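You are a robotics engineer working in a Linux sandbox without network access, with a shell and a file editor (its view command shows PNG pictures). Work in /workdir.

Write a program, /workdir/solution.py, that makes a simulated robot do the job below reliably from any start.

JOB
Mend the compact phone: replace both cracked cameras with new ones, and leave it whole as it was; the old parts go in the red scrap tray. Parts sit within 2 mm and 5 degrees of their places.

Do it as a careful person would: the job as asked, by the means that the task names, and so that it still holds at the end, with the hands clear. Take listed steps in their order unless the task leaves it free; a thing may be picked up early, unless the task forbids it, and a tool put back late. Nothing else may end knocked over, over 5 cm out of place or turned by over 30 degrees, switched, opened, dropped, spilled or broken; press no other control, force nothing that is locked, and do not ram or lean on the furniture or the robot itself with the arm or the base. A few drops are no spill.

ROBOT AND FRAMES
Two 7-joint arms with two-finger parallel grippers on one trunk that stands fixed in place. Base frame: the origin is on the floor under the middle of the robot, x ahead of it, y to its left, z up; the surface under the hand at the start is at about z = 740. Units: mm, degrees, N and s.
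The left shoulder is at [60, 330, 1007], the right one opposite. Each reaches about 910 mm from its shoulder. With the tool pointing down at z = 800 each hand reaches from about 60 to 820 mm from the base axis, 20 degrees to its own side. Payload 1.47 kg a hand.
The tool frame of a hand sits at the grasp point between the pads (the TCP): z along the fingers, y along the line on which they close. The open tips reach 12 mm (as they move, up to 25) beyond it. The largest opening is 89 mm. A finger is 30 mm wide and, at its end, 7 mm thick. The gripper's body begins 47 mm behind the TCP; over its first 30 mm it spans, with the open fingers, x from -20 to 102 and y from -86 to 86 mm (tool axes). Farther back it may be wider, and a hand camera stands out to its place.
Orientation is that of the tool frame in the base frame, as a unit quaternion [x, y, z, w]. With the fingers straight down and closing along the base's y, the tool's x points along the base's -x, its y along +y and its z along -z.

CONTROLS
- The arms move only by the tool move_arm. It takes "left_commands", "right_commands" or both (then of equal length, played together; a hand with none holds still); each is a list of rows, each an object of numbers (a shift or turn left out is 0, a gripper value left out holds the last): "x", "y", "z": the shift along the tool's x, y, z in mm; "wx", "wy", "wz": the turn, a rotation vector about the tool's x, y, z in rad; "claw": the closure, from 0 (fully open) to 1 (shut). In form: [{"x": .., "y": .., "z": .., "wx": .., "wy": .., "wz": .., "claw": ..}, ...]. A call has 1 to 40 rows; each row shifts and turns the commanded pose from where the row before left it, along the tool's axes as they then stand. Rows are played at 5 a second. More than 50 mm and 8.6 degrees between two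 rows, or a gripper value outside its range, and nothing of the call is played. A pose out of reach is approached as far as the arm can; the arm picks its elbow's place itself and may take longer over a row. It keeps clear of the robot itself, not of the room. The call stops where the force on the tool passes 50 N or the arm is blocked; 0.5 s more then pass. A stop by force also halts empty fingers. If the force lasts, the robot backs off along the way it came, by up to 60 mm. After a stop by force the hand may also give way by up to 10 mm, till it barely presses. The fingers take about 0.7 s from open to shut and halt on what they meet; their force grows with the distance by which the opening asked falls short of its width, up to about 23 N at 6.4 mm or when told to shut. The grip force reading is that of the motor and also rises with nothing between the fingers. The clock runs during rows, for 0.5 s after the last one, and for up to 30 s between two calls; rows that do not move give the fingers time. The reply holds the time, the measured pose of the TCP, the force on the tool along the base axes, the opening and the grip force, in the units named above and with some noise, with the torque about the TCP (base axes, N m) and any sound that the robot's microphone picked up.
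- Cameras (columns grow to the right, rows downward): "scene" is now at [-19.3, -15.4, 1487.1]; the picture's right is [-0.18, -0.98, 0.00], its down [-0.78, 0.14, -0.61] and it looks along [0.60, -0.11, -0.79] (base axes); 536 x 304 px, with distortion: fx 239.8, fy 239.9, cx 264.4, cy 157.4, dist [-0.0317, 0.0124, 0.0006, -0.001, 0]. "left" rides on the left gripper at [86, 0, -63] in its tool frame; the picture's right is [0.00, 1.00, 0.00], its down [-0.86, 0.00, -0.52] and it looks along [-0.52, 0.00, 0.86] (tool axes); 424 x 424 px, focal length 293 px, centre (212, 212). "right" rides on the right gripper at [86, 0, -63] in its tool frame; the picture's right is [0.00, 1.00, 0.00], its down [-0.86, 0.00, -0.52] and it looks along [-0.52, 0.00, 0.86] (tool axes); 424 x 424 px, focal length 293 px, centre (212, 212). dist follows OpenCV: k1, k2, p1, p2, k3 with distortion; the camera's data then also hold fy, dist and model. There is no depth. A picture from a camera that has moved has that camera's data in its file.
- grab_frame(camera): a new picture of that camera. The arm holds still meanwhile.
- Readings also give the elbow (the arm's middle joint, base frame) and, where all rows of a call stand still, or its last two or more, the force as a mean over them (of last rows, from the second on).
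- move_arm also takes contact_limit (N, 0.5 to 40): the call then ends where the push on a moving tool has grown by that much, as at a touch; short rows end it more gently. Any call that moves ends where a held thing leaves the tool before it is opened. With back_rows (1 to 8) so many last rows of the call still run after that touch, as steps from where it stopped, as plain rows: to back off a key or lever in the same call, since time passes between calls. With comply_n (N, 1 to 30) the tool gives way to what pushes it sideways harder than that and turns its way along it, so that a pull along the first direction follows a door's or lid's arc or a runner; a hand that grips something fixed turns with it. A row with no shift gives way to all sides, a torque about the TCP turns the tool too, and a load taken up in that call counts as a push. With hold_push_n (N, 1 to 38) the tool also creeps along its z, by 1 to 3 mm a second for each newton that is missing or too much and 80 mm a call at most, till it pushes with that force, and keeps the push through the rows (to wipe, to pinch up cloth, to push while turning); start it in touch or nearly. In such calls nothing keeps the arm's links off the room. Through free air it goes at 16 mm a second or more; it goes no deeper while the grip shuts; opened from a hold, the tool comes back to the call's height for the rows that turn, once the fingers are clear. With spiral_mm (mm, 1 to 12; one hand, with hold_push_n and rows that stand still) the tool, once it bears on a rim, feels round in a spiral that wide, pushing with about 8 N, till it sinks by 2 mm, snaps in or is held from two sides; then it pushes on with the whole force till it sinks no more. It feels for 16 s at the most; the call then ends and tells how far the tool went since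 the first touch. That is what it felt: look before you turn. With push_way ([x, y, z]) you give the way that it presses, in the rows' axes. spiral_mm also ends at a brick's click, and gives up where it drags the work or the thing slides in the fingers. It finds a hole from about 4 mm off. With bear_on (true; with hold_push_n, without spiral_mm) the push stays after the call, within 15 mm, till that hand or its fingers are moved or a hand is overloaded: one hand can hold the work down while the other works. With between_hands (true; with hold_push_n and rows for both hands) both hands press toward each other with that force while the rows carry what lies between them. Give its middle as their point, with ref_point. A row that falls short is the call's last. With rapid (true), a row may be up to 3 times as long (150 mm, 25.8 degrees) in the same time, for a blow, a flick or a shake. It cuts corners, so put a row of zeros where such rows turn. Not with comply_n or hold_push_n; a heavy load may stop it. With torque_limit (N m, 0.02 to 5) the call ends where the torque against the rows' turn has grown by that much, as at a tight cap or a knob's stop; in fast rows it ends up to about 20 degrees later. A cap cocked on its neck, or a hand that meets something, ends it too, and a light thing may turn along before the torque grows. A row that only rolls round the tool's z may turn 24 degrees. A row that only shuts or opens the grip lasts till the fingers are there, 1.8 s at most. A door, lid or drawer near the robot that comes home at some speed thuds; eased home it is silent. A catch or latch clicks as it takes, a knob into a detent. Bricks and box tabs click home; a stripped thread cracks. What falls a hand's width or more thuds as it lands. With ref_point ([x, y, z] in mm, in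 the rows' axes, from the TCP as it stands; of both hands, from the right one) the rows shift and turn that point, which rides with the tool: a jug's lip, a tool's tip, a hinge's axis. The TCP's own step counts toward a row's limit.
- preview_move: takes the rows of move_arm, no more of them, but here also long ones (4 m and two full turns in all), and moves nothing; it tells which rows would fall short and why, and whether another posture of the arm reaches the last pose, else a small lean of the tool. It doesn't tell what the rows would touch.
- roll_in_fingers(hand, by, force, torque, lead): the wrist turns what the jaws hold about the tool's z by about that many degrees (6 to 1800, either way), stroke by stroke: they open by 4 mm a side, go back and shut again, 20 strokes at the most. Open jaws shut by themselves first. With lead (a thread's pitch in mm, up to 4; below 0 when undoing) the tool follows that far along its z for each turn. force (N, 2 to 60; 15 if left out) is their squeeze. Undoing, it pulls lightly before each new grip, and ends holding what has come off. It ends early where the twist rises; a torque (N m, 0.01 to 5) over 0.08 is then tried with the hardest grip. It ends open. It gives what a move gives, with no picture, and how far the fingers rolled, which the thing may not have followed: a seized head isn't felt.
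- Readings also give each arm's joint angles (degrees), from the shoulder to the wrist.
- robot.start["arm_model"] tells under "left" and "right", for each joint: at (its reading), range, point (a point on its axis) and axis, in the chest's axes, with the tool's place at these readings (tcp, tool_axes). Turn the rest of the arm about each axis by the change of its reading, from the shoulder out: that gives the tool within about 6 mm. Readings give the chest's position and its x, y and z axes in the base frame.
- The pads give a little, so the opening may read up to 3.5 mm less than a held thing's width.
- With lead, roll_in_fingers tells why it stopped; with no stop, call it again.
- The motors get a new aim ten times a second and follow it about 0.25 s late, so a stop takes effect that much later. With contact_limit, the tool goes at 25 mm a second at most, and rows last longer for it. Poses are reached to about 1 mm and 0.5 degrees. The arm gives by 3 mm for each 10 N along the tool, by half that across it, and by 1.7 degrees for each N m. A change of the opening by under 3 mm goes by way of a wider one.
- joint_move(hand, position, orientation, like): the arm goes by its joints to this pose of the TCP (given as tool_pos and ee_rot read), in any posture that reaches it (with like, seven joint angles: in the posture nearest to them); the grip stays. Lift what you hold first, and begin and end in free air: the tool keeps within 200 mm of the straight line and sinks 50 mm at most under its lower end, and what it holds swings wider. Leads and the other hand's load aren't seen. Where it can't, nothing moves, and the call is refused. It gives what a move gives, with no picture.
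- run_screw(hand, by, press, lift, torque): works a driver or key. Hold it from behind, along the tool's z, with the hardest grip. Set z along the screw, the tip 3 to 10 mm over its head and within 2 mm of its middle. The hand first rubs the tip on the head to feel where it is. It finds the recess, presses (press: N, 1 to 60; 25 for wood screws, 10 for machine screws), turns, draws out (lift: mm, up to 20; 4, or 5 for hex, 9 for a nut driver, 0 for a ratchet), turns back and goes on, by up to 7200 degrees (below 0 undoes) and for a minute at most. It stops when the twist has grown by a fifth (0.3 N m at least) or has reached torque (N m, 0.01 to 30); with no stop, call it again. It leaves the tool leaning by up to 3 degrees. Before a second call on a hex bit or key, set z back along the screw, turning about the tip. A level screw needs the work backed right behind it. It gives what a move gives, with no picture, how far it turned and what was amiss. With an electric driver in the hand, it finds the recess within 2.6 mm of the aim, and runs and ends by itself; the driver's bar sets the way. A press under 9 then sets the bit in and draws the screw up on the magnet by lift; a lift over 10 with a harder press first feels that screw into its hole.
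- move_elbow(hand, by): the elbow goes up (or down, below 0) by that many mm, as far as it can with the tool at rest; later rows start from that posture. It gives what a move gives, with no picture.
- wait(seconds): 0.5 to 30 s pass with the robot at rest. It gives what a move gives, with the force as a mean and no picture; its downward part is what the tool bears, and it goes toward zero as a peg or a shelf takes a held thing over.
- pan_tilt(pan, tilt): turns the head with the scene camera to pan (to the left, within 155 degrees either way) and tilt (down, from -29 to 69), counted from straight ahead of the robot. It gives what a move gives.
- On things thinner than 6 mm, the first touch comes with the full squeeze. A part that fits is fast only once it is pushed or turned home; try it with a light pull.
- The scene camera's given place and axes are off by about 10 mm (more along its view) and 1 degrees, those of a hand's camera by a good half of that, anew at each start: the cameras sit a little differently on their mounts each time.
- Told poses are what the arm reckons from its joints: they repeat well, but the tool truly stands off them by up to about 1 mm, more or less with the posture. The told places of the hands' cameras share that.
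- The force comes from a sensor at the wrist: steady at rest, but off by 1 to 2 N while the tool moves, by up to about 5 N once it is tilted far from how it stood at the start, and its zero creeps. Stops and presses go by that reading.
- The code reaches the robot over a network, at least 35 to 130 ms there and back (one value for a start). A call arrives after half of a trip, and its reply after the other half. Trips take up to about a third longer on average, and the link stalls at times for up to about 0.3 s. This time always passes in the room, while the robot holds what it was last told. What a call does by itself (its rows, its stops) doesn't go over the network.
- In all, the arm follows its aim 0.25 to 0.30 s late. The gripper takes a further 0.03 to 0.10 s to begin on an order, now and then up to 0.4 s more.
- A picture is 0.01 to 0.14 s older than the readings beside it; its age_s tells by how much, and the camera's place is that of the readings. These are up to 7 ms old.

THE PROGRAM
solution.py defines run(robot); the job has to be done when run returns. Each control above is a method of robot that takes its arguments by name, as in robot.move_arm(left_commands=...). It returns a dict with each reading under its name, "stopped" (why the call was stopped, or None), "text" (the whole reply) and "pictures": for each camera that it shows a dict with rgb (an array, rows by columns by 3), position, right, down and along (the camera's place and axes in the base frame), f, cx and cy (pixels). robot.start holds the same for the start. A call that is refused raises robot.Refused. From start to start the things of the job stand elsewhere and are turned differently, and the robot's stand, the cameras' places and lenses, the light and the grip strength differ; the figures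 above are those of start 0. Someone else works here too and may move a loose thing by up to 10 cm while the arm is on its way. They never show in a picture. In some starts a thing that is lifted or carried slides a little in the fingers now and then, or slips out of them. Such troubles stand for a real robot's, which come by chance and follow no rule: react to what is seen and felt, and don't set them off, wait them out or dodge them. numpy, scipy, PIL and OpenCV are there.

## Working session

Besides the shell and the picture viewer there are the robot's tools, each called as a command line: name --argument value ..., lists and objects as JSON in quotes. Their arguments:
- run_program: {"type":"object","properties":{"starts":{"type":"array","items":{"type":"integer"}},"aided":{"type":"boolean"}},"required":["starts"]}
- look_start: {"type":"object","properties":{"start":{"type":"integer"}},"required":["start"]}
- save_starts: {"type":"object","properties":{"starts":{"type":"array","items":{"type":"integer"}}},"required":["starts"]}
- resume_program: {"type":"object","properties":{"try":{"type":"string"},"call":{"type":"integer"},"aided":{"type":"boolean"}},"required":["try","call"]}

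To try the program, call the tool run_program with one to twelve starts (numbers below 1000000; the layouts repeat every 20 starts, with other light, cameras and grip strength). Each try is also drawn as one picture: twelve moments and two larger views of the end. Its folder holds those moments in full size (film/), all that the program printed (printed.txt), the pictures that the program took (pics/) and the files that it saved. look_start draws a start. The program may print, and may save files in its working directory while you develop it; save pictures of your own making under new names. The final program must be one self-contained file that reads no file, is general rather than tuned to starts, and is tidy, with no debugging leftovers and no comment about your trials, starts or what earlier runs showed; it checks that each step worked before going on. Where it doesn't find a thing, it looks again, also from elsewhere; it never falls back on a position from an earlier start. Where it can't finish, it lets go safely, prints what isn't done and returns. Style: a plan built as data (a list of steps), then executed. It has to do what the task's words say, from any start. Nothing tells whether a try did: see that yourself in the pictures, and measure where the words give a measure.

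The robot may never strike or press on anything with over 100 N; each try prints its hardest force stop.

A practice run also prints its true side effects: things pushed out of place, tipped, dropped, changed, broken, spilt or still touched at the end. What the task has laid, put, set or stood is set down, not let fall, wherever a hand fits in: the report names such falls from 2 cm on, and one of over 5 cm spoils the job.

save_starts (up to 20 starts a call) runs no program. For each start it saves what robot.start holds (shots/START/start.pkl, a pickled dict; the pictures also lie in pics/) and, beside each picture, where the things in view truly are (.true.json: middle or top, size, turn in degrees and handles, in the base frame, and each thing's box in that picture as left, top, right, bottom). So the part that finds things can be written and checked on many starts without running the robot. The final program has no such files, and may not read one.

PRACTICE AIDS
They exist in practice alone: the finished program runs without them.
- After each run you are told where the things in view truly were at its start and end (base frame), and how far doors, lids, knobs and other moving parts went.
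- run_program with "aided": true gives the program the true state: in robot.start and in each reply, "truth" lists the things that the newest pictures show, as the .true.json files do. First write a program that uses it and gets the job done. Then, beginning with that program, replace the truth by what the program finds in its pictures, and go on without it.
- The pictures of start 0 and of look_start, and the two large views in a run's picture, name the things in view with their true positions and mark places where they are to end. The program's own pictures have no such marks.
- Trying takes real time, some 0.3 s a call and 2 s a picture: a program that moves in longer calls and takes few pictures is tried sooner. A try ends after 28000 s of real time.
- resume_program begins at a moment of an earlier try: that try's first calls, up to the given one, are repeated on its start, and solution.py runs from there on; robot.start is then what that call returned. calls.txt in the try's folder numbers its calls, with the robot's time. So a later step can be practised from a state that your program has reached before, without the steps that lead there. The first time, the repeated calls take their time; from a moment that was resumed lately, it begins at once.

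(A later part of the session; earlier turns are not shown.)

```bash
cd /workdir && cat solution.py | sed -n 1,520p
```

```text
"""Mend the compact phone: take off its covers, swap both cameras, close it again.

Everything is found in the pictures of the hand cameras: a drawing of each thing is
matched for a first guess, then its edges are fitted for the exact pose. Poses are
4 x 4 matrices in mm; angles are in degrees.
"""
import re
from contextlib import suppress
from dataclasses import dataclass
from functools import lru_cache
from itertools import product

import cv2
import numpy as np
from numpy.linalg import inv, norm
from scipy import fft
from scipy.spatial.transform import Rotation


# ---------------------------------------------------------------- poses

def rotation(vector):
    return Rotation.from_rotvec(np.radians(vector)).as_matrix()


def rotation_vector(turn):
    return np.degrees(Rotation.from_matrix(turn[:3, :3]).as_rotvec())


def frame(place=(0, 0, 0), yaw=0.0, turn=None):
    pose = np.eye(4)
    pose[:3, :3] = rotation([0, 0, yaw]) if turn is None else turn
    pose[:3, 3] = place
    return pose


def nudged(pose, change):
    """The pose shifted and turned about its own origin, along the outer axes."""
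    return frame(pose[:3, 3] + change[:3], turn=rotation(change[3:6]) @ pose[:3, :3])


def apply(pose, points):
    return np.asarray(points, float) @ pose[:3, :3].T + pose[:3, 3]


def heading(vector):
    return np.degrees(np.arctan2(vector[1], vector[0]))


def wrapped(angle):
    return (angle + 180) % 360 - 180


def tilt(pose):
    return np.degrees(np.arccos(np.clip(pose[2, 2], -1, 1)))


def grid(*axes):
    return np.array(list(product(*axes)), float)


def span(reach, step):
    return np.arange(-int(reach / step), int(reach / step) + 1) * step


# ---------------------------------------------------------------- shapes

def rect(x0, x1, y0, y1, radius=0.0):
    corners = np.array([(x1, y1), (x0, y1), (x0, y0), (x1, y0)], float)
    if not radius:
        return corners
    arc = np.linspace(0, np.pi / 2, 5 if radius > 3 else 2)
    return np.vstack([corner - radius * np.sign(corner - corners.mean(0))
                      + radius * np.c_[np.cos(arc + k * np.pi / 2), np.sin(arc + k * np.pi / 2)]
                      for k, corner in enumerate(corners)])


def disc(x, y, radius, corners=12):
    angle = (np.arange(corners) + 0.5) * 2 * np.pi / corners
    return [x, y] + radius * np.c_[np.cos(angle), np.sin(angle)]


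class Solid:
    """An upright prism, or a flat mark where both heights are equal.

    against: the colour expected next to its edges, if that is known.
    edges: which are fitted: 'outline', 'all' (creases too), 'top' or None.
    shiny: its steep faces mirror the ground.
    """

    def __init__(self, outline, low, high, colour, against=None, edges='outline', shiny=False):
        outline = np.asarray(outline, float)
        self.colour, self.edges, self.shiny, self.flat = np.array(colour, float), edges, shiny, low == high
        self.contrast = np.zeros(3)
        if against is not None:
            self.contrast = (self.colour - against) / norm(self.colour - against)
        self.low, self.high = (np.c_[outline, np.full(len(outline), z)] for z in (low, high))
        side = np.roll(outline, -1, 0) - outline
        self.walls = np.c_[side[:, 1], -side[:, 0], 0 * side[:, 0]] / norm(side, axis=1)[:, None]
        self.normals = np.vstack([self.walls, [0, 0, 1], [0, 0, -1]])
        self.offsets = np.r_[(self.walls * self.low).sum(1), high, -low]

    def faces(self, eye):
        """Corners and normal of each face that is turned to the eye."""
        count = len(self.low)
        for i in np.flatnonzero(self.normals @ eye > self.offsets):
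            j = (i + 1) % count
            if i == count or (i > count and not self.flat):
                yield (self.high if i == count else self.low), self.normals[i]
            elif not self.flat:
                yield np.array([self.low[i], self.low[j], self.high[j], self.high[i]]), self.normals[i]

    def shade(self, normal, ray, ground):
        """The colour of a face with that normal, seen along the ray; both in the base frame."""
        if self.shiny and ray[2] - 2 * (ray @ normal) * normal[2] < 0:
            return self.colour * ground / 190
        return self.colour * (1 if normal[2] > 0.6 else 0.75)

    def hides(self, points, eye):
        outside = points @ self.normals.T - self.offsets + 0.05
        leaving = (eye - points) @ self.normals.T
        cross = -outside / np.where(np.abs(leaving) < 1e-9, 1e-9, leaving)
        enters = np.where(leaving < 0, cross, 0).max(1)
        return np.maximum(enters, 0.002) < np.where(leaving >= 0, cross, 1).min(1)


class Model:
    """Solids, and points along their edges. Those of a `merged` one show only a common outline."""

    def __init__(self, solids, step=2.3, merged=False):
        self.solids, self.merged = solids, merged
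        self.corners = np.vstack([np.vstack([solid.low, solid.high]) for solid in solids])
        self.middle, radius = self.corners.mean(0), norm(self.corners[:, :2], axis=1).max()
        self.small, self.scale = radius < 20, min(1.5, 45 / radius)
        self.half = radius + 4 / self.scale
        up, rows = np.array([0.0, 0, 1]), []
        for k, solid in enumerate(solids):
            for i, wall in enumerate(solid.walls if solid.edges else []):
                j = (i + 1) % len(solid.low)
                lines = [(solid.high[i], solid.high[j], up, wall, solid.flat or solid.edges == 'all')]
                if not solid.flat and solid.edges != 'top':
                    lines += [(solid.low[i], solid.low[j], -up, wall, False),
                              (solid.low[j], solid.high[j], wall, solid.walls[j], False)]
                for a, b, first, second, crease in lines:
                    length = norm(b - a)
                    count = max(int(length / step + 0.4), int(length > 1))
                    out = wall if solid.flat else first + second
                    rows += [np.r_[a + (n + 0.5) / count * (b - a), (b - a) / length, out,
                                   first, second, solid.contrast, crease, k] for n in range(count)]
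        rows = np.array(rows)
        self.points, self.along, self.out, self.first, self.second, self.contrast = np.hsplit(rows[:, :18], 6)
        self.crease, self.owner = rows[:, 18] > 0, rows[:, 19]

    def seen(self, eye):
        """Indices of the edge points that can be seen from the eye."""
        first, second = (((eye - self.points) * face).sum(1) > 0 for face in (self.first, self.second))
        seen = np.where(self.crease, first, first != second) | (self.crease & second & (self.out[:, 2] != 0))
        tested = eye + 2 * (self.points + 0.1 * self.out - eye) if self.merged else self.points
        for k, solid in enumerate(self.solids):
            if not solid.flat:
                seen &= (self.owner == k) | ~solid.hides(tested, eye)
        return np.flatnonzero(seen)


# ---------------------------------------------------------------- the things
# Each has its origin at its foot. In the phone, -y is the end with the cameras.

MAT, TEAL, RED, BLUE = (75, 120, 100), (50, 130, 145), (150, 48, 42), (40, 70, 140)
WHITE, SILVER, GREY, SLATE, BLACK = (215, 215, 200), (160, 160, 158), (115, 115, 115), (68, 68, 72), (32, 32, 32)
GOLD, ORANGE, LENS = (170, 135, 60), (135, 88, 45), (60, 62, 90)
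TABLE = 740.3  # until it is measured
BOARD_TOP, POST_TOP, TRAY_FLOOR = 3.2, 10.7, 3.7
FULLY_OPEN = 89.0


def mark(outline, height, colour, against=None, edges='outline'):
    return Solid(outline, height, height, colour, against, edges)


def back_cover(foot):
    top = foot + 7.7
    return ([Solid(rect(-30, 30, -68, 68, 9), foot, top, TEAL, edges='top'),
             mark(disc(0, -52.15, 2.2), top, WHITE, TEAL)]
            + [mark(disc(x, -52.1, 7.22, 16), top + 1.5, SILVER, TEAL) for x in (-13, 13)]
            + [mark(disc(x, -52.1, 4.9), top + 1.5, SLATE, edges=None) for x in (-13, 13)]
            + [mark(rect(-9, 9, y - 0.42, y + 0.42), top, BLACK, TEAL) for y in (53.7, 55.7, 57.7)])


def camera_module(body, lens, against):
    return Model([Solid(rect(-6.5, 6.5, -6.5, 6.5), 0, 4.2, body, edges='all', shiny=True),
                  Solid(disc(0, 0, 4.35), 4.2, 8.15, BLACK, against),
                  mark(disc(0, 0, 3.0), 8.15, lens, edges=None),
                  Solid(rect(-3.05, 3.05, 6.3, 10.8), 1.9, 2.15, ORANGE, (89, 89, 89)),
                  Solid(rect(-4.5, 4.5, 10.6, 16.05), 0.9, 2.35, BLACK)], step=2.0)


BACK_COVER = Model(back_cover(0), step=2.7)
ANTENNA_COVER = Model([
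    Solid(rect(-22, 22, -19, 19), 0, 2.8, BLACK, edges=None),
    Solid(rect(-23, 23, -20.3, 19.7), 2.8, 4.3, BLACK, edges=None),
    mark(rect(-1.22, 1.22, -18.95, -4.5), 4.3, GOLD, BLACK),
    mark(rect(-19.3, -0.78, -2.85, 15.65), 4.3, SILVER, BLACK),
    mark([(3.8, 15.65), (3.8, 13.22), (16.88, 13.22), (16.88, -2.85), (19.31, -2.85), (19.31, 15.65)],
         4.3, GOLD, BLACK)])
FRESH_CAMERA = camera_module(SILVER, LENS, SILVER)
CRACKED_CAMERA = camera_module((55, 55, 58), GREY, None)
JIG = ([Solid(rect(-39, 39, -100, 100, 4), 0, 8, SLATE, edges=None)]
       + [Solid(rect(-21, 21, y - 8, y + 8), 8, 22, BLUE, edges=None) for y in (-76, 76)])
SHUT_PHONE = Model(JIG + back_cover(26.0), step=2.7)
BATTERY = Model([mark(rect(-23.15, 23.15, -31.2, 31.25, 1.2), 4.1, GREY, BLACK),
                 mark(rect(-16.03, 16.03, -25.4, 25.6, 1.2), 4.1, WHITE, GREY),
                 mark(rect(-12.8, -5.3, -21.1, -8.9), 4.1, GREY, WHITE),
                 mark(rect(-16, -10, -36.4, -31.3), 2.2, ORANGE, BLACK),
                 mark(rect(-17.5, -8.5, -42, -36.4), 0, BLACK, edges=None)])
LANDMARK = Model(BATTERY.solids[:2])
BOARD = Model([Solid(rect(-55, 55, -40, 40, 9), 0, BOARD_TOP, SILVER, MAT)]
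              + [Solid(rect(x - 5, x + 5, -5, 5), BOARD_TOP, POST_TOP, SILVER, edges=None) for x in (-25, 25)], step=5)
TRAY = Model([Solid(rect(-65, 65, -60, 60, 10), 0, 20, RED, MAT)], step=5)


def finger_reach(gap):
    """How far the fingertips stand out beyond the TCP."""
    return np.interp(gap, [0, 13, 20, 35, 50, 60, 70, 80, 89], [24.3, 24.7, 24.6, 24.0, 22.3, 20.5, 18.2, 15.1, 11.7])


@lru_cache(maxsize=None)
def fingers(gap):
    """Pads, their backs and the links behind them, in the tool frame."""
    end = finger_reach(gap)
    blocks = [(-14.3, 13.4, 0, 2, 30, 1.2, 'outline'), (-14, 15.85, 2, 7, 30, 2.0, 'outline'),
              (-12, 8.7, 7, 13.4, 30, 11.9, 'outline'), (-20, 20, -1, 18, 45, 27, None),
              (-20, 20, -1, 70, 65, 42, None)]
    return Model([Solid(rect(x0, x1, *sorted(side * (gap / 2 + y) for y in (y0, y1))),
                        end - top, end - bottom, BLACK, GREY, edges)
                  for side in (-1, 1) for x0, x1, y0, y1, top, bottom, edges in blocks], merged=True)


# ---------------------------------------------------------------- seeing

MOUNT = frame([86.15, 0, -62.65], turn=rotation([0, -31.18, 0]) @ rotation([0, 0, 90]))


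def sample(image, pixels, method=cv2.INTER_LINEAR):
    pixels = pixels.astype(np.float32)
    return cv2.remap(image, pixels[..., 0], pixels[..., 1], method)


def best_first(rated):
    return sorted(rated, key=lambda item: -item[0])


def paint(image, corners, colour):
    cv2.fillPoly(image, [np.round(np.clip(corners, -3000, 3000) * 16).astype(np.int32)], colour, shift=4)


class View:
    """A picture of a hand camera, with the pose of the tool and the opening at that moment."""

    def __init__(self, picture, tool_place, gap, mount):
        self.rgb = np.asarray(picture['rgb'], np.float32)
        self.focal, self.centre = picture['f'], np.array([picture['cx'], picture['cy']]) - 0.5
        axes = Rotation.from_matrix(np.array([picture[name] for name in ('right', 'down', 'along')]).T)
        self.tool = frame(tool_place, turn=axes.as_matrix() @ MOUNT[:3, :3].T)
        self.fingers = fingers(round(gap, 1))
        self.remount(mount)

    def remount(self, mount):
        self.mount, self.camera = mount, self.tool @ mount
        self.eye = self.camera[:3, 3]
        covered = np.zeros(self.rgb.shape[:2], np.uint8)
        for solid in self.fingers.solids:
            for corners, _ in solid.faces(mount[:3, 3]):
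                paint(covered, self.pixels(apply(inv(mount), corners)), 1)
        self.clear = 1 - cv2.dilate(covered, np.ones((5, 5))).astype(np.float32)

    def pixels(self, points):
        """Where points given in the camera's frame lie in the picture."""
        return self.centre + self.focal * points[..., :2] / np.maximum(points[..., 2:], 1)

    def edge_normals(self, model, chosen, pose):
        points = model.points[chosen]
        pixels, ahead, outside = (self.pixels(apply(pose, points + 0.1 * way))
                                  for way in (0, model.along[chosen], model.out[chosen]))
        normals = (ahead - pixels)[:, ::-1] * [1, -1]
        normals *= (np.sign(((outside - pixels) * normals).sum(1)) / (norm(normals, axis=1) + 1e-9))[:, None]
        return pixels, normals

    def plan(self, middle, height, half, scale):
        """The picture laid out on a level square (rows along x), and where that shows anything."""
        steps = span(half, 1 / scale)
        x, y = np.meshgrid(middle[0] + steps, middle[1] + steps, indexing='ij')
        pixels = self.pixels(apply(inv(self.camera), np.stack([x, y, 0 * x + height], -1)))
        shrink = self.focal / norm(self.eye - [middle[0], middle[1], height]) / scale
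        image = sample(cv2.GaussianBlur(self.rgb, (0, 0), max(0.4 * shrink, 0.3)), pixels)
        return image, sample(self.clear, pixels) > 0.99


def find_edges(view, model, pose, reach):
    """For the model at a pose in the camera's frame: its points in view, and the edges next to them."""
    chosen = model.seen(inv(pose)[:3, 3])
    pixels, normals = view.edge_normals(model, chosen, pose)
    inside = ((pixels > reach + 2) & (pixels < np.array(view.clear.shape[::-1]) - reach - 3)).all(1)
    if inside.any() and model is not view.fingers:
        inside &= sample(view.clear, pixels[None])[0] > 0.99
    chosen, pixels, normals = chosen[inside], pixels[inside], normals[inside]
    if not len(chosen):
        return chosen, pixels, normals, np.zeros(0)
    steps = span(reach + 1, 0.5)
    across = pixels[:, None] + steps[:, None] * normals[:, None]
    along = (normals[:, ::-1] * [1, -1])[:, None]
    profile = np.mean([sample(view.rgb, across + k * along, cv2.INTER_CUBIC) for k in (-1.2, 0, 1.2)], 0)
    strength = edge_strength(profile[:, :-2] - profile[:, 2:], model.contrast[chosen][:, None])
    before, middle, after, steps = strength[:, :-2], strength[:, 1:-1], strength[:, 2:], steps[2:-2]
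    peaks = ((middle >= before) & (middle > after)) * middle
    best = np.arange(len(chosen)), np.argmax(peaks * np.exp(-(steps / reach) ** 2), 1)
    bend = np.minimum(before[best] - 2 * middle[best] + after[best], -1e-6)
    offset = steps[best[1]] + 0.25 * np.clip((before[best] - after[best]) / bend, -1, 1)
    return chosen, pixels + offset[:, None] * normals, normals, np.clip((peaks[best] - 3) / 10, 0, 1)


def edge_strength(step, contrast):
    return np.where(contrast.any(-1), (step * contrast).sum(-1), norm(step, axis=-1))


def adjust(scene, spread, reaches=(4, 3, 2, 1.5, 1.5)):
    """scene(x) lists (view, model, pose in the camera's frame). Gives the x that fits the
    edges best, given its spread about zero, and for each item the share of edges that agree."""
    x, stiffness = np.zeros(len(spread)), np.asarray(spread, float) ** -2
    for reach in reaches:
        found = [find_edges(*item, reach) for item in scene(x)]
        trust = np.concatenate([edges[3] for edges in found])

        def misfit(values):
            return np.concatenate([((view.pixels(apply(pose, model.points[chosen])) - pixels) * normals).sum(1)
                                   for (view, model, pose), (chosen, pixels, normals, _) in zip(scene(values), found)])

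        start = misfit(x)
        slope = np.array([misfit(x + 1e-3 * unit) - start for unit in np.eye(len(x))]).T * 1e3
        change = np.zeros(len(x))
        for width in np.array([1, 0.5, 0.3, 0.25]) * reach:
            left = start + slope @ change
            weight = 4 * trust / (1 + (left / width) ** 2) ** 2
            change -= np.linalg.solve(slope.T @ (slope * weight[:, None]) + np.diag(stiffness),
                                      slope.T @ (weight * left) + stiffness * (x + change))
        x = x + change
    agreeing = np.split(trust * np.exp(-(misfit(x) / 0.85) ** 2), np.cumsum([len(edges[0]) for edges in found])[:-1])
    return x, [part.sum() / max(len(part), 25) for part in agreeing]


def fit(views, model, guess, spread, reaches=(4, 3, 2, 1.5, 1.5)):
    """The pose near the guess that fits these views, and the mean share of agreeing edges."""
    change, shares = adjust(lambda x: [(view, model, inv(view.camera) @ nudged(guess, x)) for view in views],
                            spread, reaches)
    return nudged(guess, change), float(np.mean(shares))


def outline_scores(view, model, poses):
    """How well the edges show at each of many similar poses, given in the camera's frame."""
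    usual = poses[len(poses) // 2]
    chosen = model.seen(inv(usual)[:3, 3])
    _, normals = view.edge_normals(model, chosen, usual)
    pixels = view.pixels(np.einsum('kij,nj->kni', poses[:, :3, :3], model.points[chosen]) + poses[:, None, :3, 3])
    image = 60 * np.log(cv2.GaussianBlur(view.rgb, (0, 0), 1.0) + 20)
    step = sample(image, pixels - 1.8 * normals) - sample(image, pixels + 1.8 * normals)
    shown = 1 if model is view.fingers else sample(view.clear, pixels)
    return (np.tanh(edge_strength(step, model.contrast[chosen]) / 40) * shown).mean(1)


def drawing(model, pose, eye, height, ground):
    """The model as View.plan would show it on a square about its origin, and how much of each pixel it covers."""
    size, local = len(span(model.half, 1 / model.scale)), apply(inv(pose), eye)
    image = np.full((3 * size, 3 * size, 4), [*ground, 0], np.uint8)
    solids = model.solids
    if model.small:
        solids = sorted(solids, key=lambda solid: -norm((solid.low + solid.high).mean(0) / 2 - local))
    for solid in solids:
        for corners, normal in solid.faces(local):
            rays = apply(pose, corners) - eye
            level = eye + rays * (height - eye[2]) / rays[:, 2:] - pose[:3, 3]
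            colour = solid.shade(pose[:3, :3] @ normal, rays[0], ground)
            paint(image, level[:, 1::-1] * 3 * model.scale + (3 * size - 1) / 2, [*colour, 255])
    image = cv2.resize(image, (size, size), interpolation=cv2.INTER_AREA).astype(np.float32)
    image = cv2.GaussianBlur(image, (0, 0), 0.6)
    return image[..., :3], image[..., 3] / 255


def tones(colours):
    """Colours on a scale on which light and shade count for less than hue."""
    return np.log(colours + 20) @ (np.eye(3, dtype=np.float32) - 0.2)


def hues(colours):
    logs = np.log(colours + 20)
    return logs - logs.mean(-1, keepdims=True)


def shows_red(view, place):
    image, shown = view.plan(place, place[2], 30, 0.5)
    return shown.any() and np.median(hues(image[shown]) @ [1, -1, 0]) > 0.35


def likeness(view, model, pose):
    """Correlation of the picture with the model's own colours, within its outline."""
    height = apply(pose, model.middle)[2]
    image, shown = view.plan(pose[:2, 3], height, model.half, model.scale)
    drawn, cover = drawing(model, pose, view.eye, height, np.median(image, axis=(0, 1)))
    inside = shown & (cover > 0.85)
    if inside.sum() <= 0.4 * cover.sum():
        return 0.0
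    seen, drawn = (tones(colours[inside]) - tones(colours[inside]).mean(0) for colours in (image, drawn))
    return max(float((seen * drawn).sum() / (norm(seen) * norm(drawn) + 1e-9)), 0.0)


def match(view, model, turns, middle, reach, floor):
    """Rated poses at which the model's drawing correlates with the picture: for each of the
    turns, lying at the floor's height, with its origin within reach of the middle."""
    height = floor + 0.6 * np.ptp(model.corners[:, 2])
    image, shown = view.plan(middle, height, reach + model.half, model.scale)
    if shown.mean() < 0.1:
        return []
    image[~shown] = ground = np.median(image[shown], axis=0)
    image, shape, found = tones(image) - tones(ground), [fft.next_fast_len(len(image), True)] * 2, []
    spectra = fft.rfft2(np.stack([*np.moveaxis(image, 2, 0), (image ** 2).sum(2)]), shape)
    for turn in turns:
        pose = frame([middle[0], middle[1], floor - (model.corners @ turn[2]).min()], turn=turn)
        drawn, cover = drawing(model, pose, view.eye, height, ground)
        mask = cv2.dilate(np.float32(cover > 0.2), np.ones([5 if model.small else 21] * 2))
        drawn = (tones(drawn) - tones(drawn[mask > 0]).mean(0)) * mask[..., None]
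        kernels = fft.rfft2(np.stack([*np.moveaxis(drawn, 2, 0), mask]), shape).conj()
        count = len(image) - len(mask) + 1
        sums = fft.irfft2([*(spectra * kernels[3]), (spectra * kernels)[:3].sum(0)], shape)[:, :count, :count]
        spread = sums[3] - (sums[:3] ** 2).sum(0) / mask.sum() + 0.001 * mask.sum()
        scores = sums[4] / (norm(drawn) * np.sqrt(spread))
        peaks = np.argwhere(scores == cv2.dilate(scores, np.ones((15, 15))))
        found += [(scores[tuple(peak)], frame([*(peak - (count - 1) / 2) / model.scale, 0]) @ pose)
                  for peak in peaks[np.argsort(-scores[tuple(peaks.T)])[:4]]]
    return best_first(found)


def differences(before, after, middle, height):
    """Points at that height where two views from one place differ, the largest difference first."""
    half, scale = 280, 0.7
    (old, seen), (new, shown) = (view.plan(middle, height, half, scale) for view in (before, after))
    change = cv2.GaussianBlur(np.log(new + 20) - np.log(old + 20), (0, 0), 1.0)
    change = norm(change - np.median(change[seen & shown], axis=0), axis=-1)
    changed = cv2.morphologyEx(np.uint8(seen & shown & (change > 0.25)), cv2.MORPH_CLOSE, np.ones((7, 7)))
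    _, _, stats, centres = cv2.connectedComponentsWithStats(changed)
    return [np.r_[middle[:2] - half + centre[::-1] / scale, height]
            for area, centre in best_first(zip(stats[1:, cv2.CC_STAT_AREA], centres[1:])) if area > 15]


def calibrate_fingers(view):
    """The camera's mount as the fingers in its picture tell it."""
    shifts = grid(span(15, 1.0), span(15, 1.0), span(18, 3.0))
    scores = outline_scores(view, view.fingers, np.array([frame(-shift) @ inv(MOUNT) for shift in shifts]))
    rough = MOUNT @ frame(shifts[scores.argmax()])
    change, _ = adjust(lambda x: [(view, view.fingers, inv(nudged(rough, x)))], [5, 5, 5, 0.4, 0.4, 0.4])
    return nudged(rough, change)


def calibrate(views, mount, phone):
    """Fits mount and phone together to the fingers and the shut phone in these views. Gives a rating and both."""
    def scene(x):
        camera, items = nudged(mount, x[:6]), []
        for view, error in zip(views, x[12:].reshape(-1, 3)):
            items += [(view, view.fingers, inv(camera)),
                      (view, SHUT_PHONE, inv(frame(error) @ view.tool @ camera) @ nudged(phone, x[6:12]))]
        return items

    change, shares = adjust(scene, [5, 5, 5, 1, 1, 1, 5, 5, 3, 0.02, 0.02, 3] + [0.2] * 3 * len(views))
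    return min(shares[1::2]), nudged(mount, change[:6]), nudged(phone, change[6:12])


# ---------------------------------------------------------------- the arms

TRAVEL, CLEARANCE = 66.0, 39.0  # of the TCP and of its load over the table: clear of the phone, yet low


class Setback(Exception):
    """Something did not work out; the step may be tried again."""
    weight = 1


class Lost(Setback):
    """A thing was looked for everywhere."""
    weight = 4


def require(condition, complaint):
    if not condition:
        raise Setback(complaint)


def hand(place, yaw=0.0, lean=(0, 0)):
    """A tool pose. At yaw 0 the fingers close along x and the camera is on their +y side."""
    return frame(place, turn=rotation([*lean, 0]) @ rotation([0, 0, yaw - 90]) @ np.diag([-1.0, 1, -1]))


def stance_pose(stance):
    return hand(stance[:3], stance[5], stance[3:5])


def raised(pose, by):
    return frame([0, 0, by]) @ pose


def lowest(model, pose):
    return apply(pose, model.corners)[:, 2].min()


class Arm:
    """One arm with its camera. It keeps its commanded pose as a stance: place, lean and yaw."""

    def __init__(self, robot, side, sounds):
        self.robot, self.side, self.sounds, self.reading = robot, side, sounds, dict(robot.start)
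        self.outward, self.easy_turn = (1, 282) if side == 'left' else (-1, -102)
        self.shoulder = np.array([60.0, 330 * self.outward, 1007])
        self.home = hand([330, 430 * self.outward, 1050], 90 + 45 * self.outward)
        self.table, self.part, self.held, self.watched = TABLE, None, None, (None,)
        self.aim = self.stance(self.tool)
```

```bash
cd /workdir && cat solution.py | sed -n 520,1000p
```

```text
        self.aim = self.stance(self.tool)
        wound = self.bearing(self.aim) + self.easy_turn + self.outward * self.joints[6]
        self.aim[5] = wound + wrapped(self.aim[5] - wound)
        self.first_view = View(robot.start['pictures'][side], self.tool[:3, 3], self.gap, MOUNT)
        self.mount = calibrate_fingers(self.first_view)
        self.first_view.remount(self.mount)

    @property
    def tool(self):
        return frame(self.reading[f'{self.side}_tool_pos'],
                     turn=Rotation.from_quat(self.reading[f'{self.side}_ee_rot']).as_matrix())

    @property
    def gap(self):
        return float(self.reading[f'{self.side}_finger_gap'])

    @property
    def joints(self):
        return list(self.reading[f'{self.side}_joint angles'])

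    @property
    def push(self):
        return self.reading[f'{self.side}_wrist_force'][2]

    def bearing(self, place):
        return heading(place[:2] - self.shoulder[:2])

    def stance(self, pose):
        axis = np.cross(pose[:3, 2], [0, 0, 1])
        lean = axis / max(norm(axis), 1e-9) * (180 - tilt(pose))
        yaw, easiest = heading(rotation(-lean) @ pose[:3, 0]) - 90, self.bearing(pose[:3, 3]) + self.easy_turn
        return np.r_[pose[:3, 3], lean[:2], easiest + wrapped(yaw - easiest)]

    def turns_to(self, pose):
        return abs(self.stance(pose)[5] - self.bearing(pose[:3, 3]) - self.easy_turn) < 156

    def aside(self, target, yaw):
        """A second yaw from which to look at the target."""
        return yaw + 50 if self.turns_to(hand(target, yaw + 50)) else yaw - 45

    def reaches(self, pose, spare=0):
        wrist = pose[:3, 3] - 247 * pose[:3, 2] - self.shoulder
        along = wrist @ pose[:3, 2]
        return np.hypot(along, norm(wrist - along * pose[:3, 2]) - 76) < 648 - spare

    def leaning(self, place, yaw, angle):
        """The tool pose whose fingers point away from the shoulder by that angle."""
        return hand(place, yaw, (rotation([0, 0, self.bearing(place)]) @ [0, -angle, 0])[:2])

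    def call(self, control, **arguments):
        reply = control(**arguments)
        self.reading.update(reply)
        for line in re.findall(r'^heard.*', reply['text'], re.MULTILINE):
            self.sounds += re.findall(r'snap|pop', line)
        return reply

    def play(self, rows, **options):
        """True if all rows were played."""
        return not self.call(self.robot.move_arm, **{f'{self.side}_commands': rows}, **options)['stopped']

    def check_load(self):
        if self.part:
            part, part.pose = self.part, self.tool @ self.held
            if self.gap < 1:
                self.part, part.fallen, part.doubtful = None, True, True
                raise Setback(f'the {part.name} slipped out of the fingers')

    def move(self, goal, step=40.0, gap=None, rest=0, touch=None):
        """Goes straight to the goal. With touch (N) it stops at such a contact, and tells if it did."""
        start, end = self.aim, self.stance(goal)
        count = int(np.ceil(max(norm(end[:3] - start[:3]) / step, norm(end[3:] - start[3:]) / 7.5, 1)))
        path = [stance_pose(stance) for stance in np.linspace(start, end, count + 1)]
        rows = [dict(zip(('x', 'y', 'z', 'wx', 'wy', 'wz'), [*way[:3, 3], *np.radians(rotation_vector(way))]))
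                for way in (inv(a) @ b for a, b in zip(path, path[1:]))] + [{}] * rest
        if gap is not None:
            rows[0]['claw'] = 1 - gap / FULLY_OPEN
        options = {'contact_limit': touch} if touch else {}
        played = all(self.play(rows[i:i + 40], **options) for i in range(0, len(rows), 40))
        reached = self.stance(self.tool)
        reached[5] = (start[5] + end[5]) / 2 + wrapped(reached[5] - (start[5] + end[5]) / 2)
        self.aim = end if played and np.abs(reached - end).max() < (12 if touch else 4) else reached
        if touch and not played and norm((reached - end)[:2]) < 2:
            self.aim = np.r_[end[:2], reached[2], end[3:]]
        self.check_load()
        require(played or touch, 'the arm was stopped on its way')
        return not played

    def lift_needed(self, pose):
        """How far that pose is below the height for travel."""
        load = lowest(self.part.model, pose @ self.held) if self.part else np.inf
        return self.table + max(TRAVEL - pose[2, 3], CLEARANCE - load)

    def rise(self):
        pose = stance_pose(self.aim)
        if self.lift_needed(pose) > 1:
            self.move(raised(pose, self.lift_needed(pose)), step=12)

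    def head_for(self, goal, gap=None, rest=0):
        """Goes over to the goal as far as it can, but no lower than the height for travel."""
        self.rise()
        swung_round = abs(self.joints[0] + self.outward * self.bearing(self.aim)) > 80
        if not self.part and (swung_round or self.joints[3] < 10):
            self.unfold()
        self.move(raised(goal, max(self.lift_needed(goal), 0)), 25 if self.part else 40, gap, rest)

    def travel(self, goal, gap=None, rest=0):
        self.head_for(goal, gap, rest)
        require(norm((self.tool - goal)[:2, 3]) < 5, 'the hand does not get to its place')

    def by_joints(self, pose, posture):
        self.call(self.robot.joint_move, hand=self.side, position=pose[:3, 3].tolist(),
                  orientation=Rotation.from_matrix(pose[:3, :3]).as_quat().tolist(), like=posture)

    def unfold(self):
        """Takes up a posture with the elbow up, from which the whole workplace is reached."""
        ready = hand([520, 300 * self.outward, 980])
        with suppress(self.robot.Refused):
            self.by_joints(ready, [0, 15, 0, 90, 0, 75, 90 * self.outward])
            self.aim = self.stance(ready)

    def settle(self):
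        """Takes out the small drift that stopped moves leave between the aim and the tool."""
        self.by_joints(stance_pose(self.aim), self.joints)
        self.check_load()

    def feel_down(self, goal, beyond, step=0.7):
        """Lowers the tool till it touches, at most so far beyond the goal. Gives its height over the goal."""
        if not self.move(raised(goal, min(4, self.aim[2] - goal[2, 3])), step=3, touch=3):
            self.move(raised(goal, -beyond), step=step, touch=2)
        return self.tool[2, 3] - goal[2, 3]

    def set_gap(self, gap):
        self.play([{'claw': max(1 - gap / FULLY_OPEN, 0)}, {}])

    def release(self, gap):
        self.part.fallen, self.part = False, None
        self.set_gap(gap)
        self.rise()

    def view(self):
        picture = self.call(self.robot.grab_frame, camera=self.side)['pictures'][self.side]
        return View(picture, self.tool[:3, 3], self.gap, self.mount)

    def look(self, target, yaw, distance, gap=FULLY_OPEN):
        """A view of the target; the hand leans and stands back if it is far away."""
        for angle, back in [(angle, 0) for angle in range(0, 36, 5)] + [(35, back) for back in range(20, 400, 20)]:
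            pose = self.leaning(target, yaw, angle)
            pose[:3, 3] -= pose[:3, :3] @ apply(self.mount, [0, 0, distance])
            pose[:3, 3] -= rotation([0, 0, self.bearing(target)]) @ [back, 0, 0]
            pose[2, 3] = max(pose[2, 3], self.table + TRAVEL + angle)
            if self.reaches(pose, 10):
                break
        self.head_for(pose, gap, rest=2)
        return self.view()


# ---------------------------------------------------------------- the job

LYING = [3, 3, 0.3, 0.05, 0.05, 5]  # how far a pose may be off its guess: shifts, then turns
FREE, LOOSE = [3, 3, 1, 4, 4, 5], [6, 6, 6, 10, 10, 5]
FLOORS = (0, BOARD_TOP, 8, POST_TOP, 15, 21, 26, 30.6)  # what a part may lie on, over the table
LIKELY, CONVINCING, CERTAIN, BEYOND_DOUBT = 0.44, 0.6, 0.68, 0.76  # ratings of a fit
UNCALIBRATED = 0.48  # the rating that convinces while the camera's mount is known only roughly
WORKPLACE = np.array([620, 0, TABLE])  # the middle of the table's part that the arms reach
ATTEMPTS = 10


@dataclass(eq=False)
class Thing:
    name: str
    model: Model
    pose: np.ndarray = None  # where it was last seen
    doubtful: bool = False  # it has to be measured from two sides
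    fallen: bool = False  # it has slipped out of the fingers


@dataclass(eq=False)
class Part(Thing):
    seat: tuple = None  # of its origin, in the phone
    grip: tuple = None  # of the TCP, in the part
    width: float = 0
    room: float = 0  # by which the fingers may open wider than that in the phone
    button: tuple = None  # where it is pressed home
    fast: bool = False  # snapped into the phone, to stay there


def camera(name, model, x):
    return Part(name, model, seat=(x, -52.72, 25.7), grip=(0, 0, 26.0), width=13, room=6, button=(0, 0, 9.0))


def rate(views, model, guess, spread):
    """How sure it is that these views show the model near the guess, and its pose."""
    pose, share = fit(views, model, guess, spread)
    if model.small:
        return np.sqrt(share * np.mean([likeness(view, model, pose) for view in views])), pose
    if model is TRAY and not any(shows_red(view, pose[:3, 3]) for view in views):
        return 0.0, pose
    return share ** (0.5 if model in (BOARD, TRAY) else 1.5), pose


def lengthwise(guess):
    """The guess and its neighbours along the part, since parallel edges can mislead a fit."""
    return [guess @ frame([0, y, 0]) for y in (0, 1.6, -1.6, 3.2, -3.2)]


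def resting(model, pose, floor):
    """The pose, set in the nearest way in which the thing can lie on that floor."""
    way = max((way for ways in attitudes(model) for way in ways), key=lambda way: way[2] @ pose[2, :3])
    spin = pose[:3, :3] @ way.T
    level = frame(pose[:3, 3], turn=rotation([0, 0, heading(spin[:2, 0] + [spin[1, 1], -spin[0, 1]])]) @ way)
    return raised(level, floor - lowest(model, level))


def misplacement(model, pose, other):
    """How far, sideways, the model's corners at one pose are from those at the other."""
    return norm((apply(pose, model.corners) - apply(other, model.corners))[:, :2], axis=1).max()


def alike(pose, other):
    return norm((pose - other)[:3, 3]) < 3 and norm(rotation_vector(inv(pose) @ other)) < 12


def attitudes(model):
    """The ways in which a thing may lie: the usual one, then the others."""
    yield [np.eye(3)]
    if model.small:
        yield [rotation(turn) for turn in ([0, 90, 0], [0, -90, 0], [0, 118, 0], [0, -118, 0],
                                           [90, 0, 0], [118, 0, 0], [180, 0, 0])]
    elif model in (BACK_COVER, ANTENNA_COVER, BATTERY):
        yield [rotation(angle * axis) for axis in np.eye(3)[:2] for angle in span(48, 12) if angle]


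def level_frame(pose):
    """A level frame at a camera, with y to the side that is to be lifted if the camera is not upright."""
    side = pose[:3, 2] if 45 < tilt(pose) < 150 else pose[:3, 1]
    return frame(pose[:3, 3], heading(side) - 90)


def body_grip(part, yaw):
    level = level_frame(part.pose) @ frame(yaw=yaw)
    corners = apply(inv(level) @ part.pose, part.model.corners)
    low, high, body = corners.min(0), corners.max(0), apply(inv(level) @ part.pose, [0, 0, 2.1])
    return level @ hand([(low[0] + high[0]) / 2, body[1], low[2] + part.grip[2]]), high[0] - low[0]


def edge_grips(part):
    """Upright grips on two edges of a cover that face each other on the level, at several places along them."""
    for along, shift, yaw in product((0, 8, -8, 15, -15), (0, 9, -9), range(0, 360, 90)):
        grip, width = body_grip(part, yaw)
        if width < 70 and abs(grip[:3, 1] @ part.pose[:3, 2]) < 0.3:
            point = part.pose[:3, 3] + along * np.cross(grip[:3, 1], part.pose[:3, 2])
            grip[:3, 3] = *point[:2], max(grip[2, 3], point[2] + finger_reach(width) - 5)
            yield grip @ frame([shift, 0, 0]), width


def cover_grips(part):
    pose = frame(part.pose[:3, 3], heading(part.pose[:3, 0])) if tilt(part.pose) < 3 else part.pose
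    along = [part.grip[1], *np.outer((0.35, 0.6, 0.78), (1, -1)).ravel() * part.model.half]
    square = [(pose @ hand([0, y, part.grip[2]], yaw), part.width)
              for y in along for yaw in (0, 180) if tilt(pose) < 42]
    upright = list(edge_grips(part))
    return upright if upright and tilt(pose) > 20 else square + upright


def barrel_grip(part, yaw):
    return level_frame(part.pose) @ hand(np.add(part.grip, [0, 0, 3.2]), yaw), 8.7


def grips(part, seated):
    """Tool poses for taking the part as it lies, the best first, each with the width between the pads."""
    if not part.model.small:
        return cover_grips(part)
    barrel = [barrel_grip(part, yaw) for yaw in range(0, 360, 45)]
    if seated:
        return barrel
    if tilt(part.pose) < 45:
        plain, shifts = [body_grip(part, yaw) for yaw in (0, 180)] + barrel, (0, 9, -9)
    else:
        plain, shifts = [body_grip(part, yaw) for yaw in (0, 180, 90, -90)], (9, 0, -9)
    tip = finger_reach(13)
    on_corner = [frame([0, 0, tip], turn=rotation([0, lean, 0])) @ frame([13, 0, -tip]) for lean in (12, 24, 36)]
    return ([(grip @ frame([shift, 0, 0]), width) for grip, width in plain for shift in shifts]
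            + [(grip @ leaned, width) for leaned in on_corner for grip, width in plain])


class Job:
    def __init__(self, robot):
        self.sounds, self.freed, self.failed_grips = [], 0, []
        self.right, self.left = self.arms = [Arm(robot, side, self.sounds) for side in ('right', 'left')]
        self.arm, self.fitter = self.left, self.right  # the arm at work, and the one that fits the parts
        self.first_views, self.overview = [arm.first_view for arm in self.arms], None
        self.table, self.undisturbed = TABLE, True
        self.phone = Thing('phone', SHUT_PHONE)
        self.board, self.tray = Thing('spares board', BOARD), Thing('scrap tray', TRAY)
        self.back = Part('back cover', BACK_COVER, seat=(0, 0, 26.0), grip=(0, -5, 22.9),
                         width=60, room=12, button=(0, -8, 7.7))
        self.antenna = Part('antenna cover', ANTENNA_COVER, seat=(0, -41, 27.1), grip=(0, 0, 24.3),
                            width=46, room=8, button=(0, 4, 4.3))
        self.battery = Part('battery', BATTERY, seat=(0, 13.6, 26.5), grip=(0, -6, 24.9),
                            width=46.3, room=7, button=(0, -6, 4.1), fast=True)
        self.cracked = [camera('cracked camera', CRACKED_CAMERA, x) for x in (-13, 13)]
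        self.fresh = [camera('new camera', FRESH_CAMERA, x) for x in (13, -13)]
        self.parts = [self.back, self.antenna, self.battery, *self.cracked, *self.fresh]
        self.things = [self.phone, self.board, self.tray, *self.parts]

    def use(self, arm):
        if arm is not self.arm:
            self.arm.travel(self.arm.home)
            self.arm = arm
            arm.unfold()

    def others(self, part):
        return [thing for thing in self.things if thing is not part and thing.pose is not None]

    def seat(self, part):
        return self.phone.pose @ frame(part.seat)

    def snapped(self):
        """Whether a catch was heard to take, and not to let go again."""
        return self.sounds[-1:] == ['snap']

    def jolted(self):
        """Whether, since this was last asked, more catches let go than were meant to."""
        loosened = self.sounds.count('pop') - self.sounds.count('snap') > self.freed
        self.sounds.clear()
        self.freed = 0
        if loosened:
            self.undisturbed = False
            for part in self.parts:
                part.fast = False
        return loosened

    def doubt(self):
        for thing in self.things:
            thing.doubtful = True

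    # ------------------------------------------------------------ finding

    def mistaken(self, thing, pose):
        """Whether another camera is known to be at that place."""
        return thing.model.small and any(
            other is not thing and other.model.small and other.pose is not None
            and norm(other.pose[:2, 3] - pose[:2, 3]) < 10 for other in self.parts)

    def may_lie(self, thing, place, floor):
        """Whether the thing can lie at that place on something of that height."""
        if not thing.model.small:
            return floor == 0 or isinstance(thing, Part)
        return floor > 20 if self.over_phone(place, -13) else floor <= POST_TOP or self.over_phone(place, 5)

    def sightings(self, view, thing, middle, reach):
        """Rated poses at which the view may show the thing, within reach of the middle."""
        model, rated = thing.model, []
        tile = min(reach, 40 if model.small else 120 if isinstance(thing, Part) else reach)
        for ways in attitudes(model):
            yaws = range(0, 360, 15 if model.small else 10)
            if len(ways) > 1 and not model.small:
                yaws = heading(thing.pose[:3, 0]) + span(50, 10)
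            turns = [rotation([0, 0, yaw]) @ way for way in ways for yaw in yaws]
            found = []
            for centre in middle[:2] + grid(*[span(reach + tile - 1, 2 * tile)] * 2):
                floors = [0]
                if isinstance(thing, Part):
                    floors = [4, 27] if self.over_phone(centre, tile + 10) else [4]
                for floor in floors:
                    found += [item for item in match(view, model, turns, centre, tile, self.table + floor)[:40]
                              if not self.mistaken(thing, item[1])][:12]
            rated = best_first(rated + [rate([view], model, pose, [5, 5, 3, 0.1, 0.1, 6])
                                        for _, pose in best_first(found)[:40 if model.small else 6]])
            if (rated and rated[0][0] > CERTAIN) or (reach > 50 and not model.small):
                break
        return rated

    def glance(self, thing, views):
        """Makes a first guess at where a large thing is."""
        rated = [item for view in views for item in self.sightings(view, thing, WORKPLACE, 380)]
        for score, pose in best_first(rated)[:1]:
            if score > LIKELY:
                thing.pose, thing.doubtful = resting(thing.model, pose, self.table), True

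    def viewpoints(self, thing):
        """Where to look for a thing: at and around its last place, then all over the workplace."""
        far = 160 + 1.5 * thing.model.half
        hints = [thing, *self.fresh, self.board] if thing in self.fresh else [thing]
        for hint in [hint for hint in hints if hint.pose is not None][:1]:
            for yaw, distance in ((0, far), (0, far + 70), (50, far + 30), (-170, far + 30)):
                yield hint.pose[:3, 3], yaw, distance
        middle = self.phone.pose[:3, 3] if self.overview else WORKPLACE
        for yaw in (0, -170):
            for x, y in grid((-20, -160), (0, -170, 170, -330, 330)):
                yield middle + [x, y, 0], yaw, far + 70

    def inspect(self, thing, sighting, yaw):
        """Looks at a sighting from two sides. Gives how sure it is that the thing is there, and its pose."""
        model, target = thing.model, apply(sighting, thing.model.middle)
        views = [self.arm.look(target, turn, 135 + 0.4 * model.half) for turn in (yaw, self.arm.aside(target, yaw))]
        rated = []
        for view in views if thing.fallen else views[:1]:
            for _, guess in self.sightings(view, thing, sighting[:3, 3], 22 if model.small else 45)[:4]:
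                ray = apply(guess, model.middle) - view.eye
                for floor in FLOORS:
                    moved = frame(ray * (self.table + floor - lowest(model, guess)) / ray[2]) @ guess
                    if self.may_lie(thing, apply(moved, model.middle), floor):
                        rated.append(rate(views, model, moved, LYING))
        if not rated:
            return 0, sighting
        score, pose = best_first(rated)[0]
        if isinstance(thing, Part):
            guesses = [guess for _, guess in best_first(rated)[:6]]
            if model is BACK_COVER:
                guesses += [fit(views, model, guess, LOOSE, reaches=(16, 12, 9, 6))[0] for guess in guesses]
            leaning = best_first([rate(views, model, guess, FREE) for guess in guesses])[0]
            if leaning[0] > score + 0.04:
                score, pose = leaning
        twin = {FRESH_CAMERA: CRACKED_CAMERA, CRACKED_CAMERA: FRESH_CAMERA}.get(model)
        if self.mistaken(thing, pose) or (twin and rate(views, twin, pose, LYING)[0] > score):
            return 0, pose
        return score, pose

    def confirm(self, thing, sightings, yaw=0, enough=CONVINCING):
        """Takes the best of these sightings for the thing, if it is good enough."""
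        best = enough
        for sighting in sightings:
            score, pose = self.inspect(thing, sighting, yaw)
            if score > best:
                best, thing.pose, thing.doubtful = score, pose, False
            if best > BEYOND_DOUBT:
                break
        return best > enough

    def watch(self, part):
        """Keeps a picture of the way that the part is to be carried, to find it by should it fall."""
        middle = (part.pose + (self.tray.pose if part in self.cracked else self.seat(part)))[:3, 3] / 2
        self.arm.watched = part, middle, self.arm.look(middle, 0, 340)

    def traceable(self, thing):
        return thing.fallen and self.arm.watched[0] is thing

    def changes(self):
        """Places at which something has come or gone since that picture."""
        part, middle, before = self.arm.watched
        after = self.arm.look(middle, 0, 340)
        points = differences(before, after, middle, self.table + 6)
        for point in [point for point in points if norm((point - part.pose[:3, 3])[:2]) < 170][:4]:
            on_phone = point + (after.eye - point) * 26 / (after.eye - point)[2]
            yield frame(on_phone if self.over_phone(on_phone, -8) else point)

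    def search(self, thing, enough=CONVINCING):
        if self.traceable(thing) and self.confirm(thing, self.changes(), enough=LIKELY):
            return
        for target, yaw, distance in self.viewpoints(thing):
            view = self.arm.look(target, yaw, distance)
            checked = []
            for score, pose in self.sightings(view, thing, target, 120 if thing.model.small else 200):
                if score > LIKELY and len(checked) < 3 and all(norm(pose[:2, 3] - place) > 15 for place in checked):
                    if self.confirm(thing, [pose], yaw, enough):
                        return
                    checked.append(pose[:2, 3])
        raise Lost(f'the {thing.name} was not found')

    def recheck(self, view, thing):
        """Measures the thing again; true if it is still about where it was."""
        model, last = thing.model, thing.pose
        turns = [rotation([0, 0, yaw]) @ last[:3, :3] for yaw in span(12, 6)]
        guesses = [last] + [pose for _, pose in match(view, model, turns, last[:3, 3], 6, lowest(model, last))[:1]]
        if model is BACK_COVER:
            guesses = [near for guess in guesses for near in lengthwise(guess)]
        score, pose = best_first([rate([view], model, guess, LYING) for guess in guesses])[0]
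        if score < (LIKELY if model.small else CONVINCING):
            return False
        if model.small and score < CONVINCING and any(
                rival > score + 0.05 and norm(rotation_vector(inv(pose) @ other)) > 20
                for rival, other in self.sightings(view, thing, last[:3, 3], 12)):
            return False
        thing.pose = pose
        return True

    def locate(self, thing):
        model = thing.model
        if thing.pose is None or self.traceable(thing):
            self.search(thing)
```

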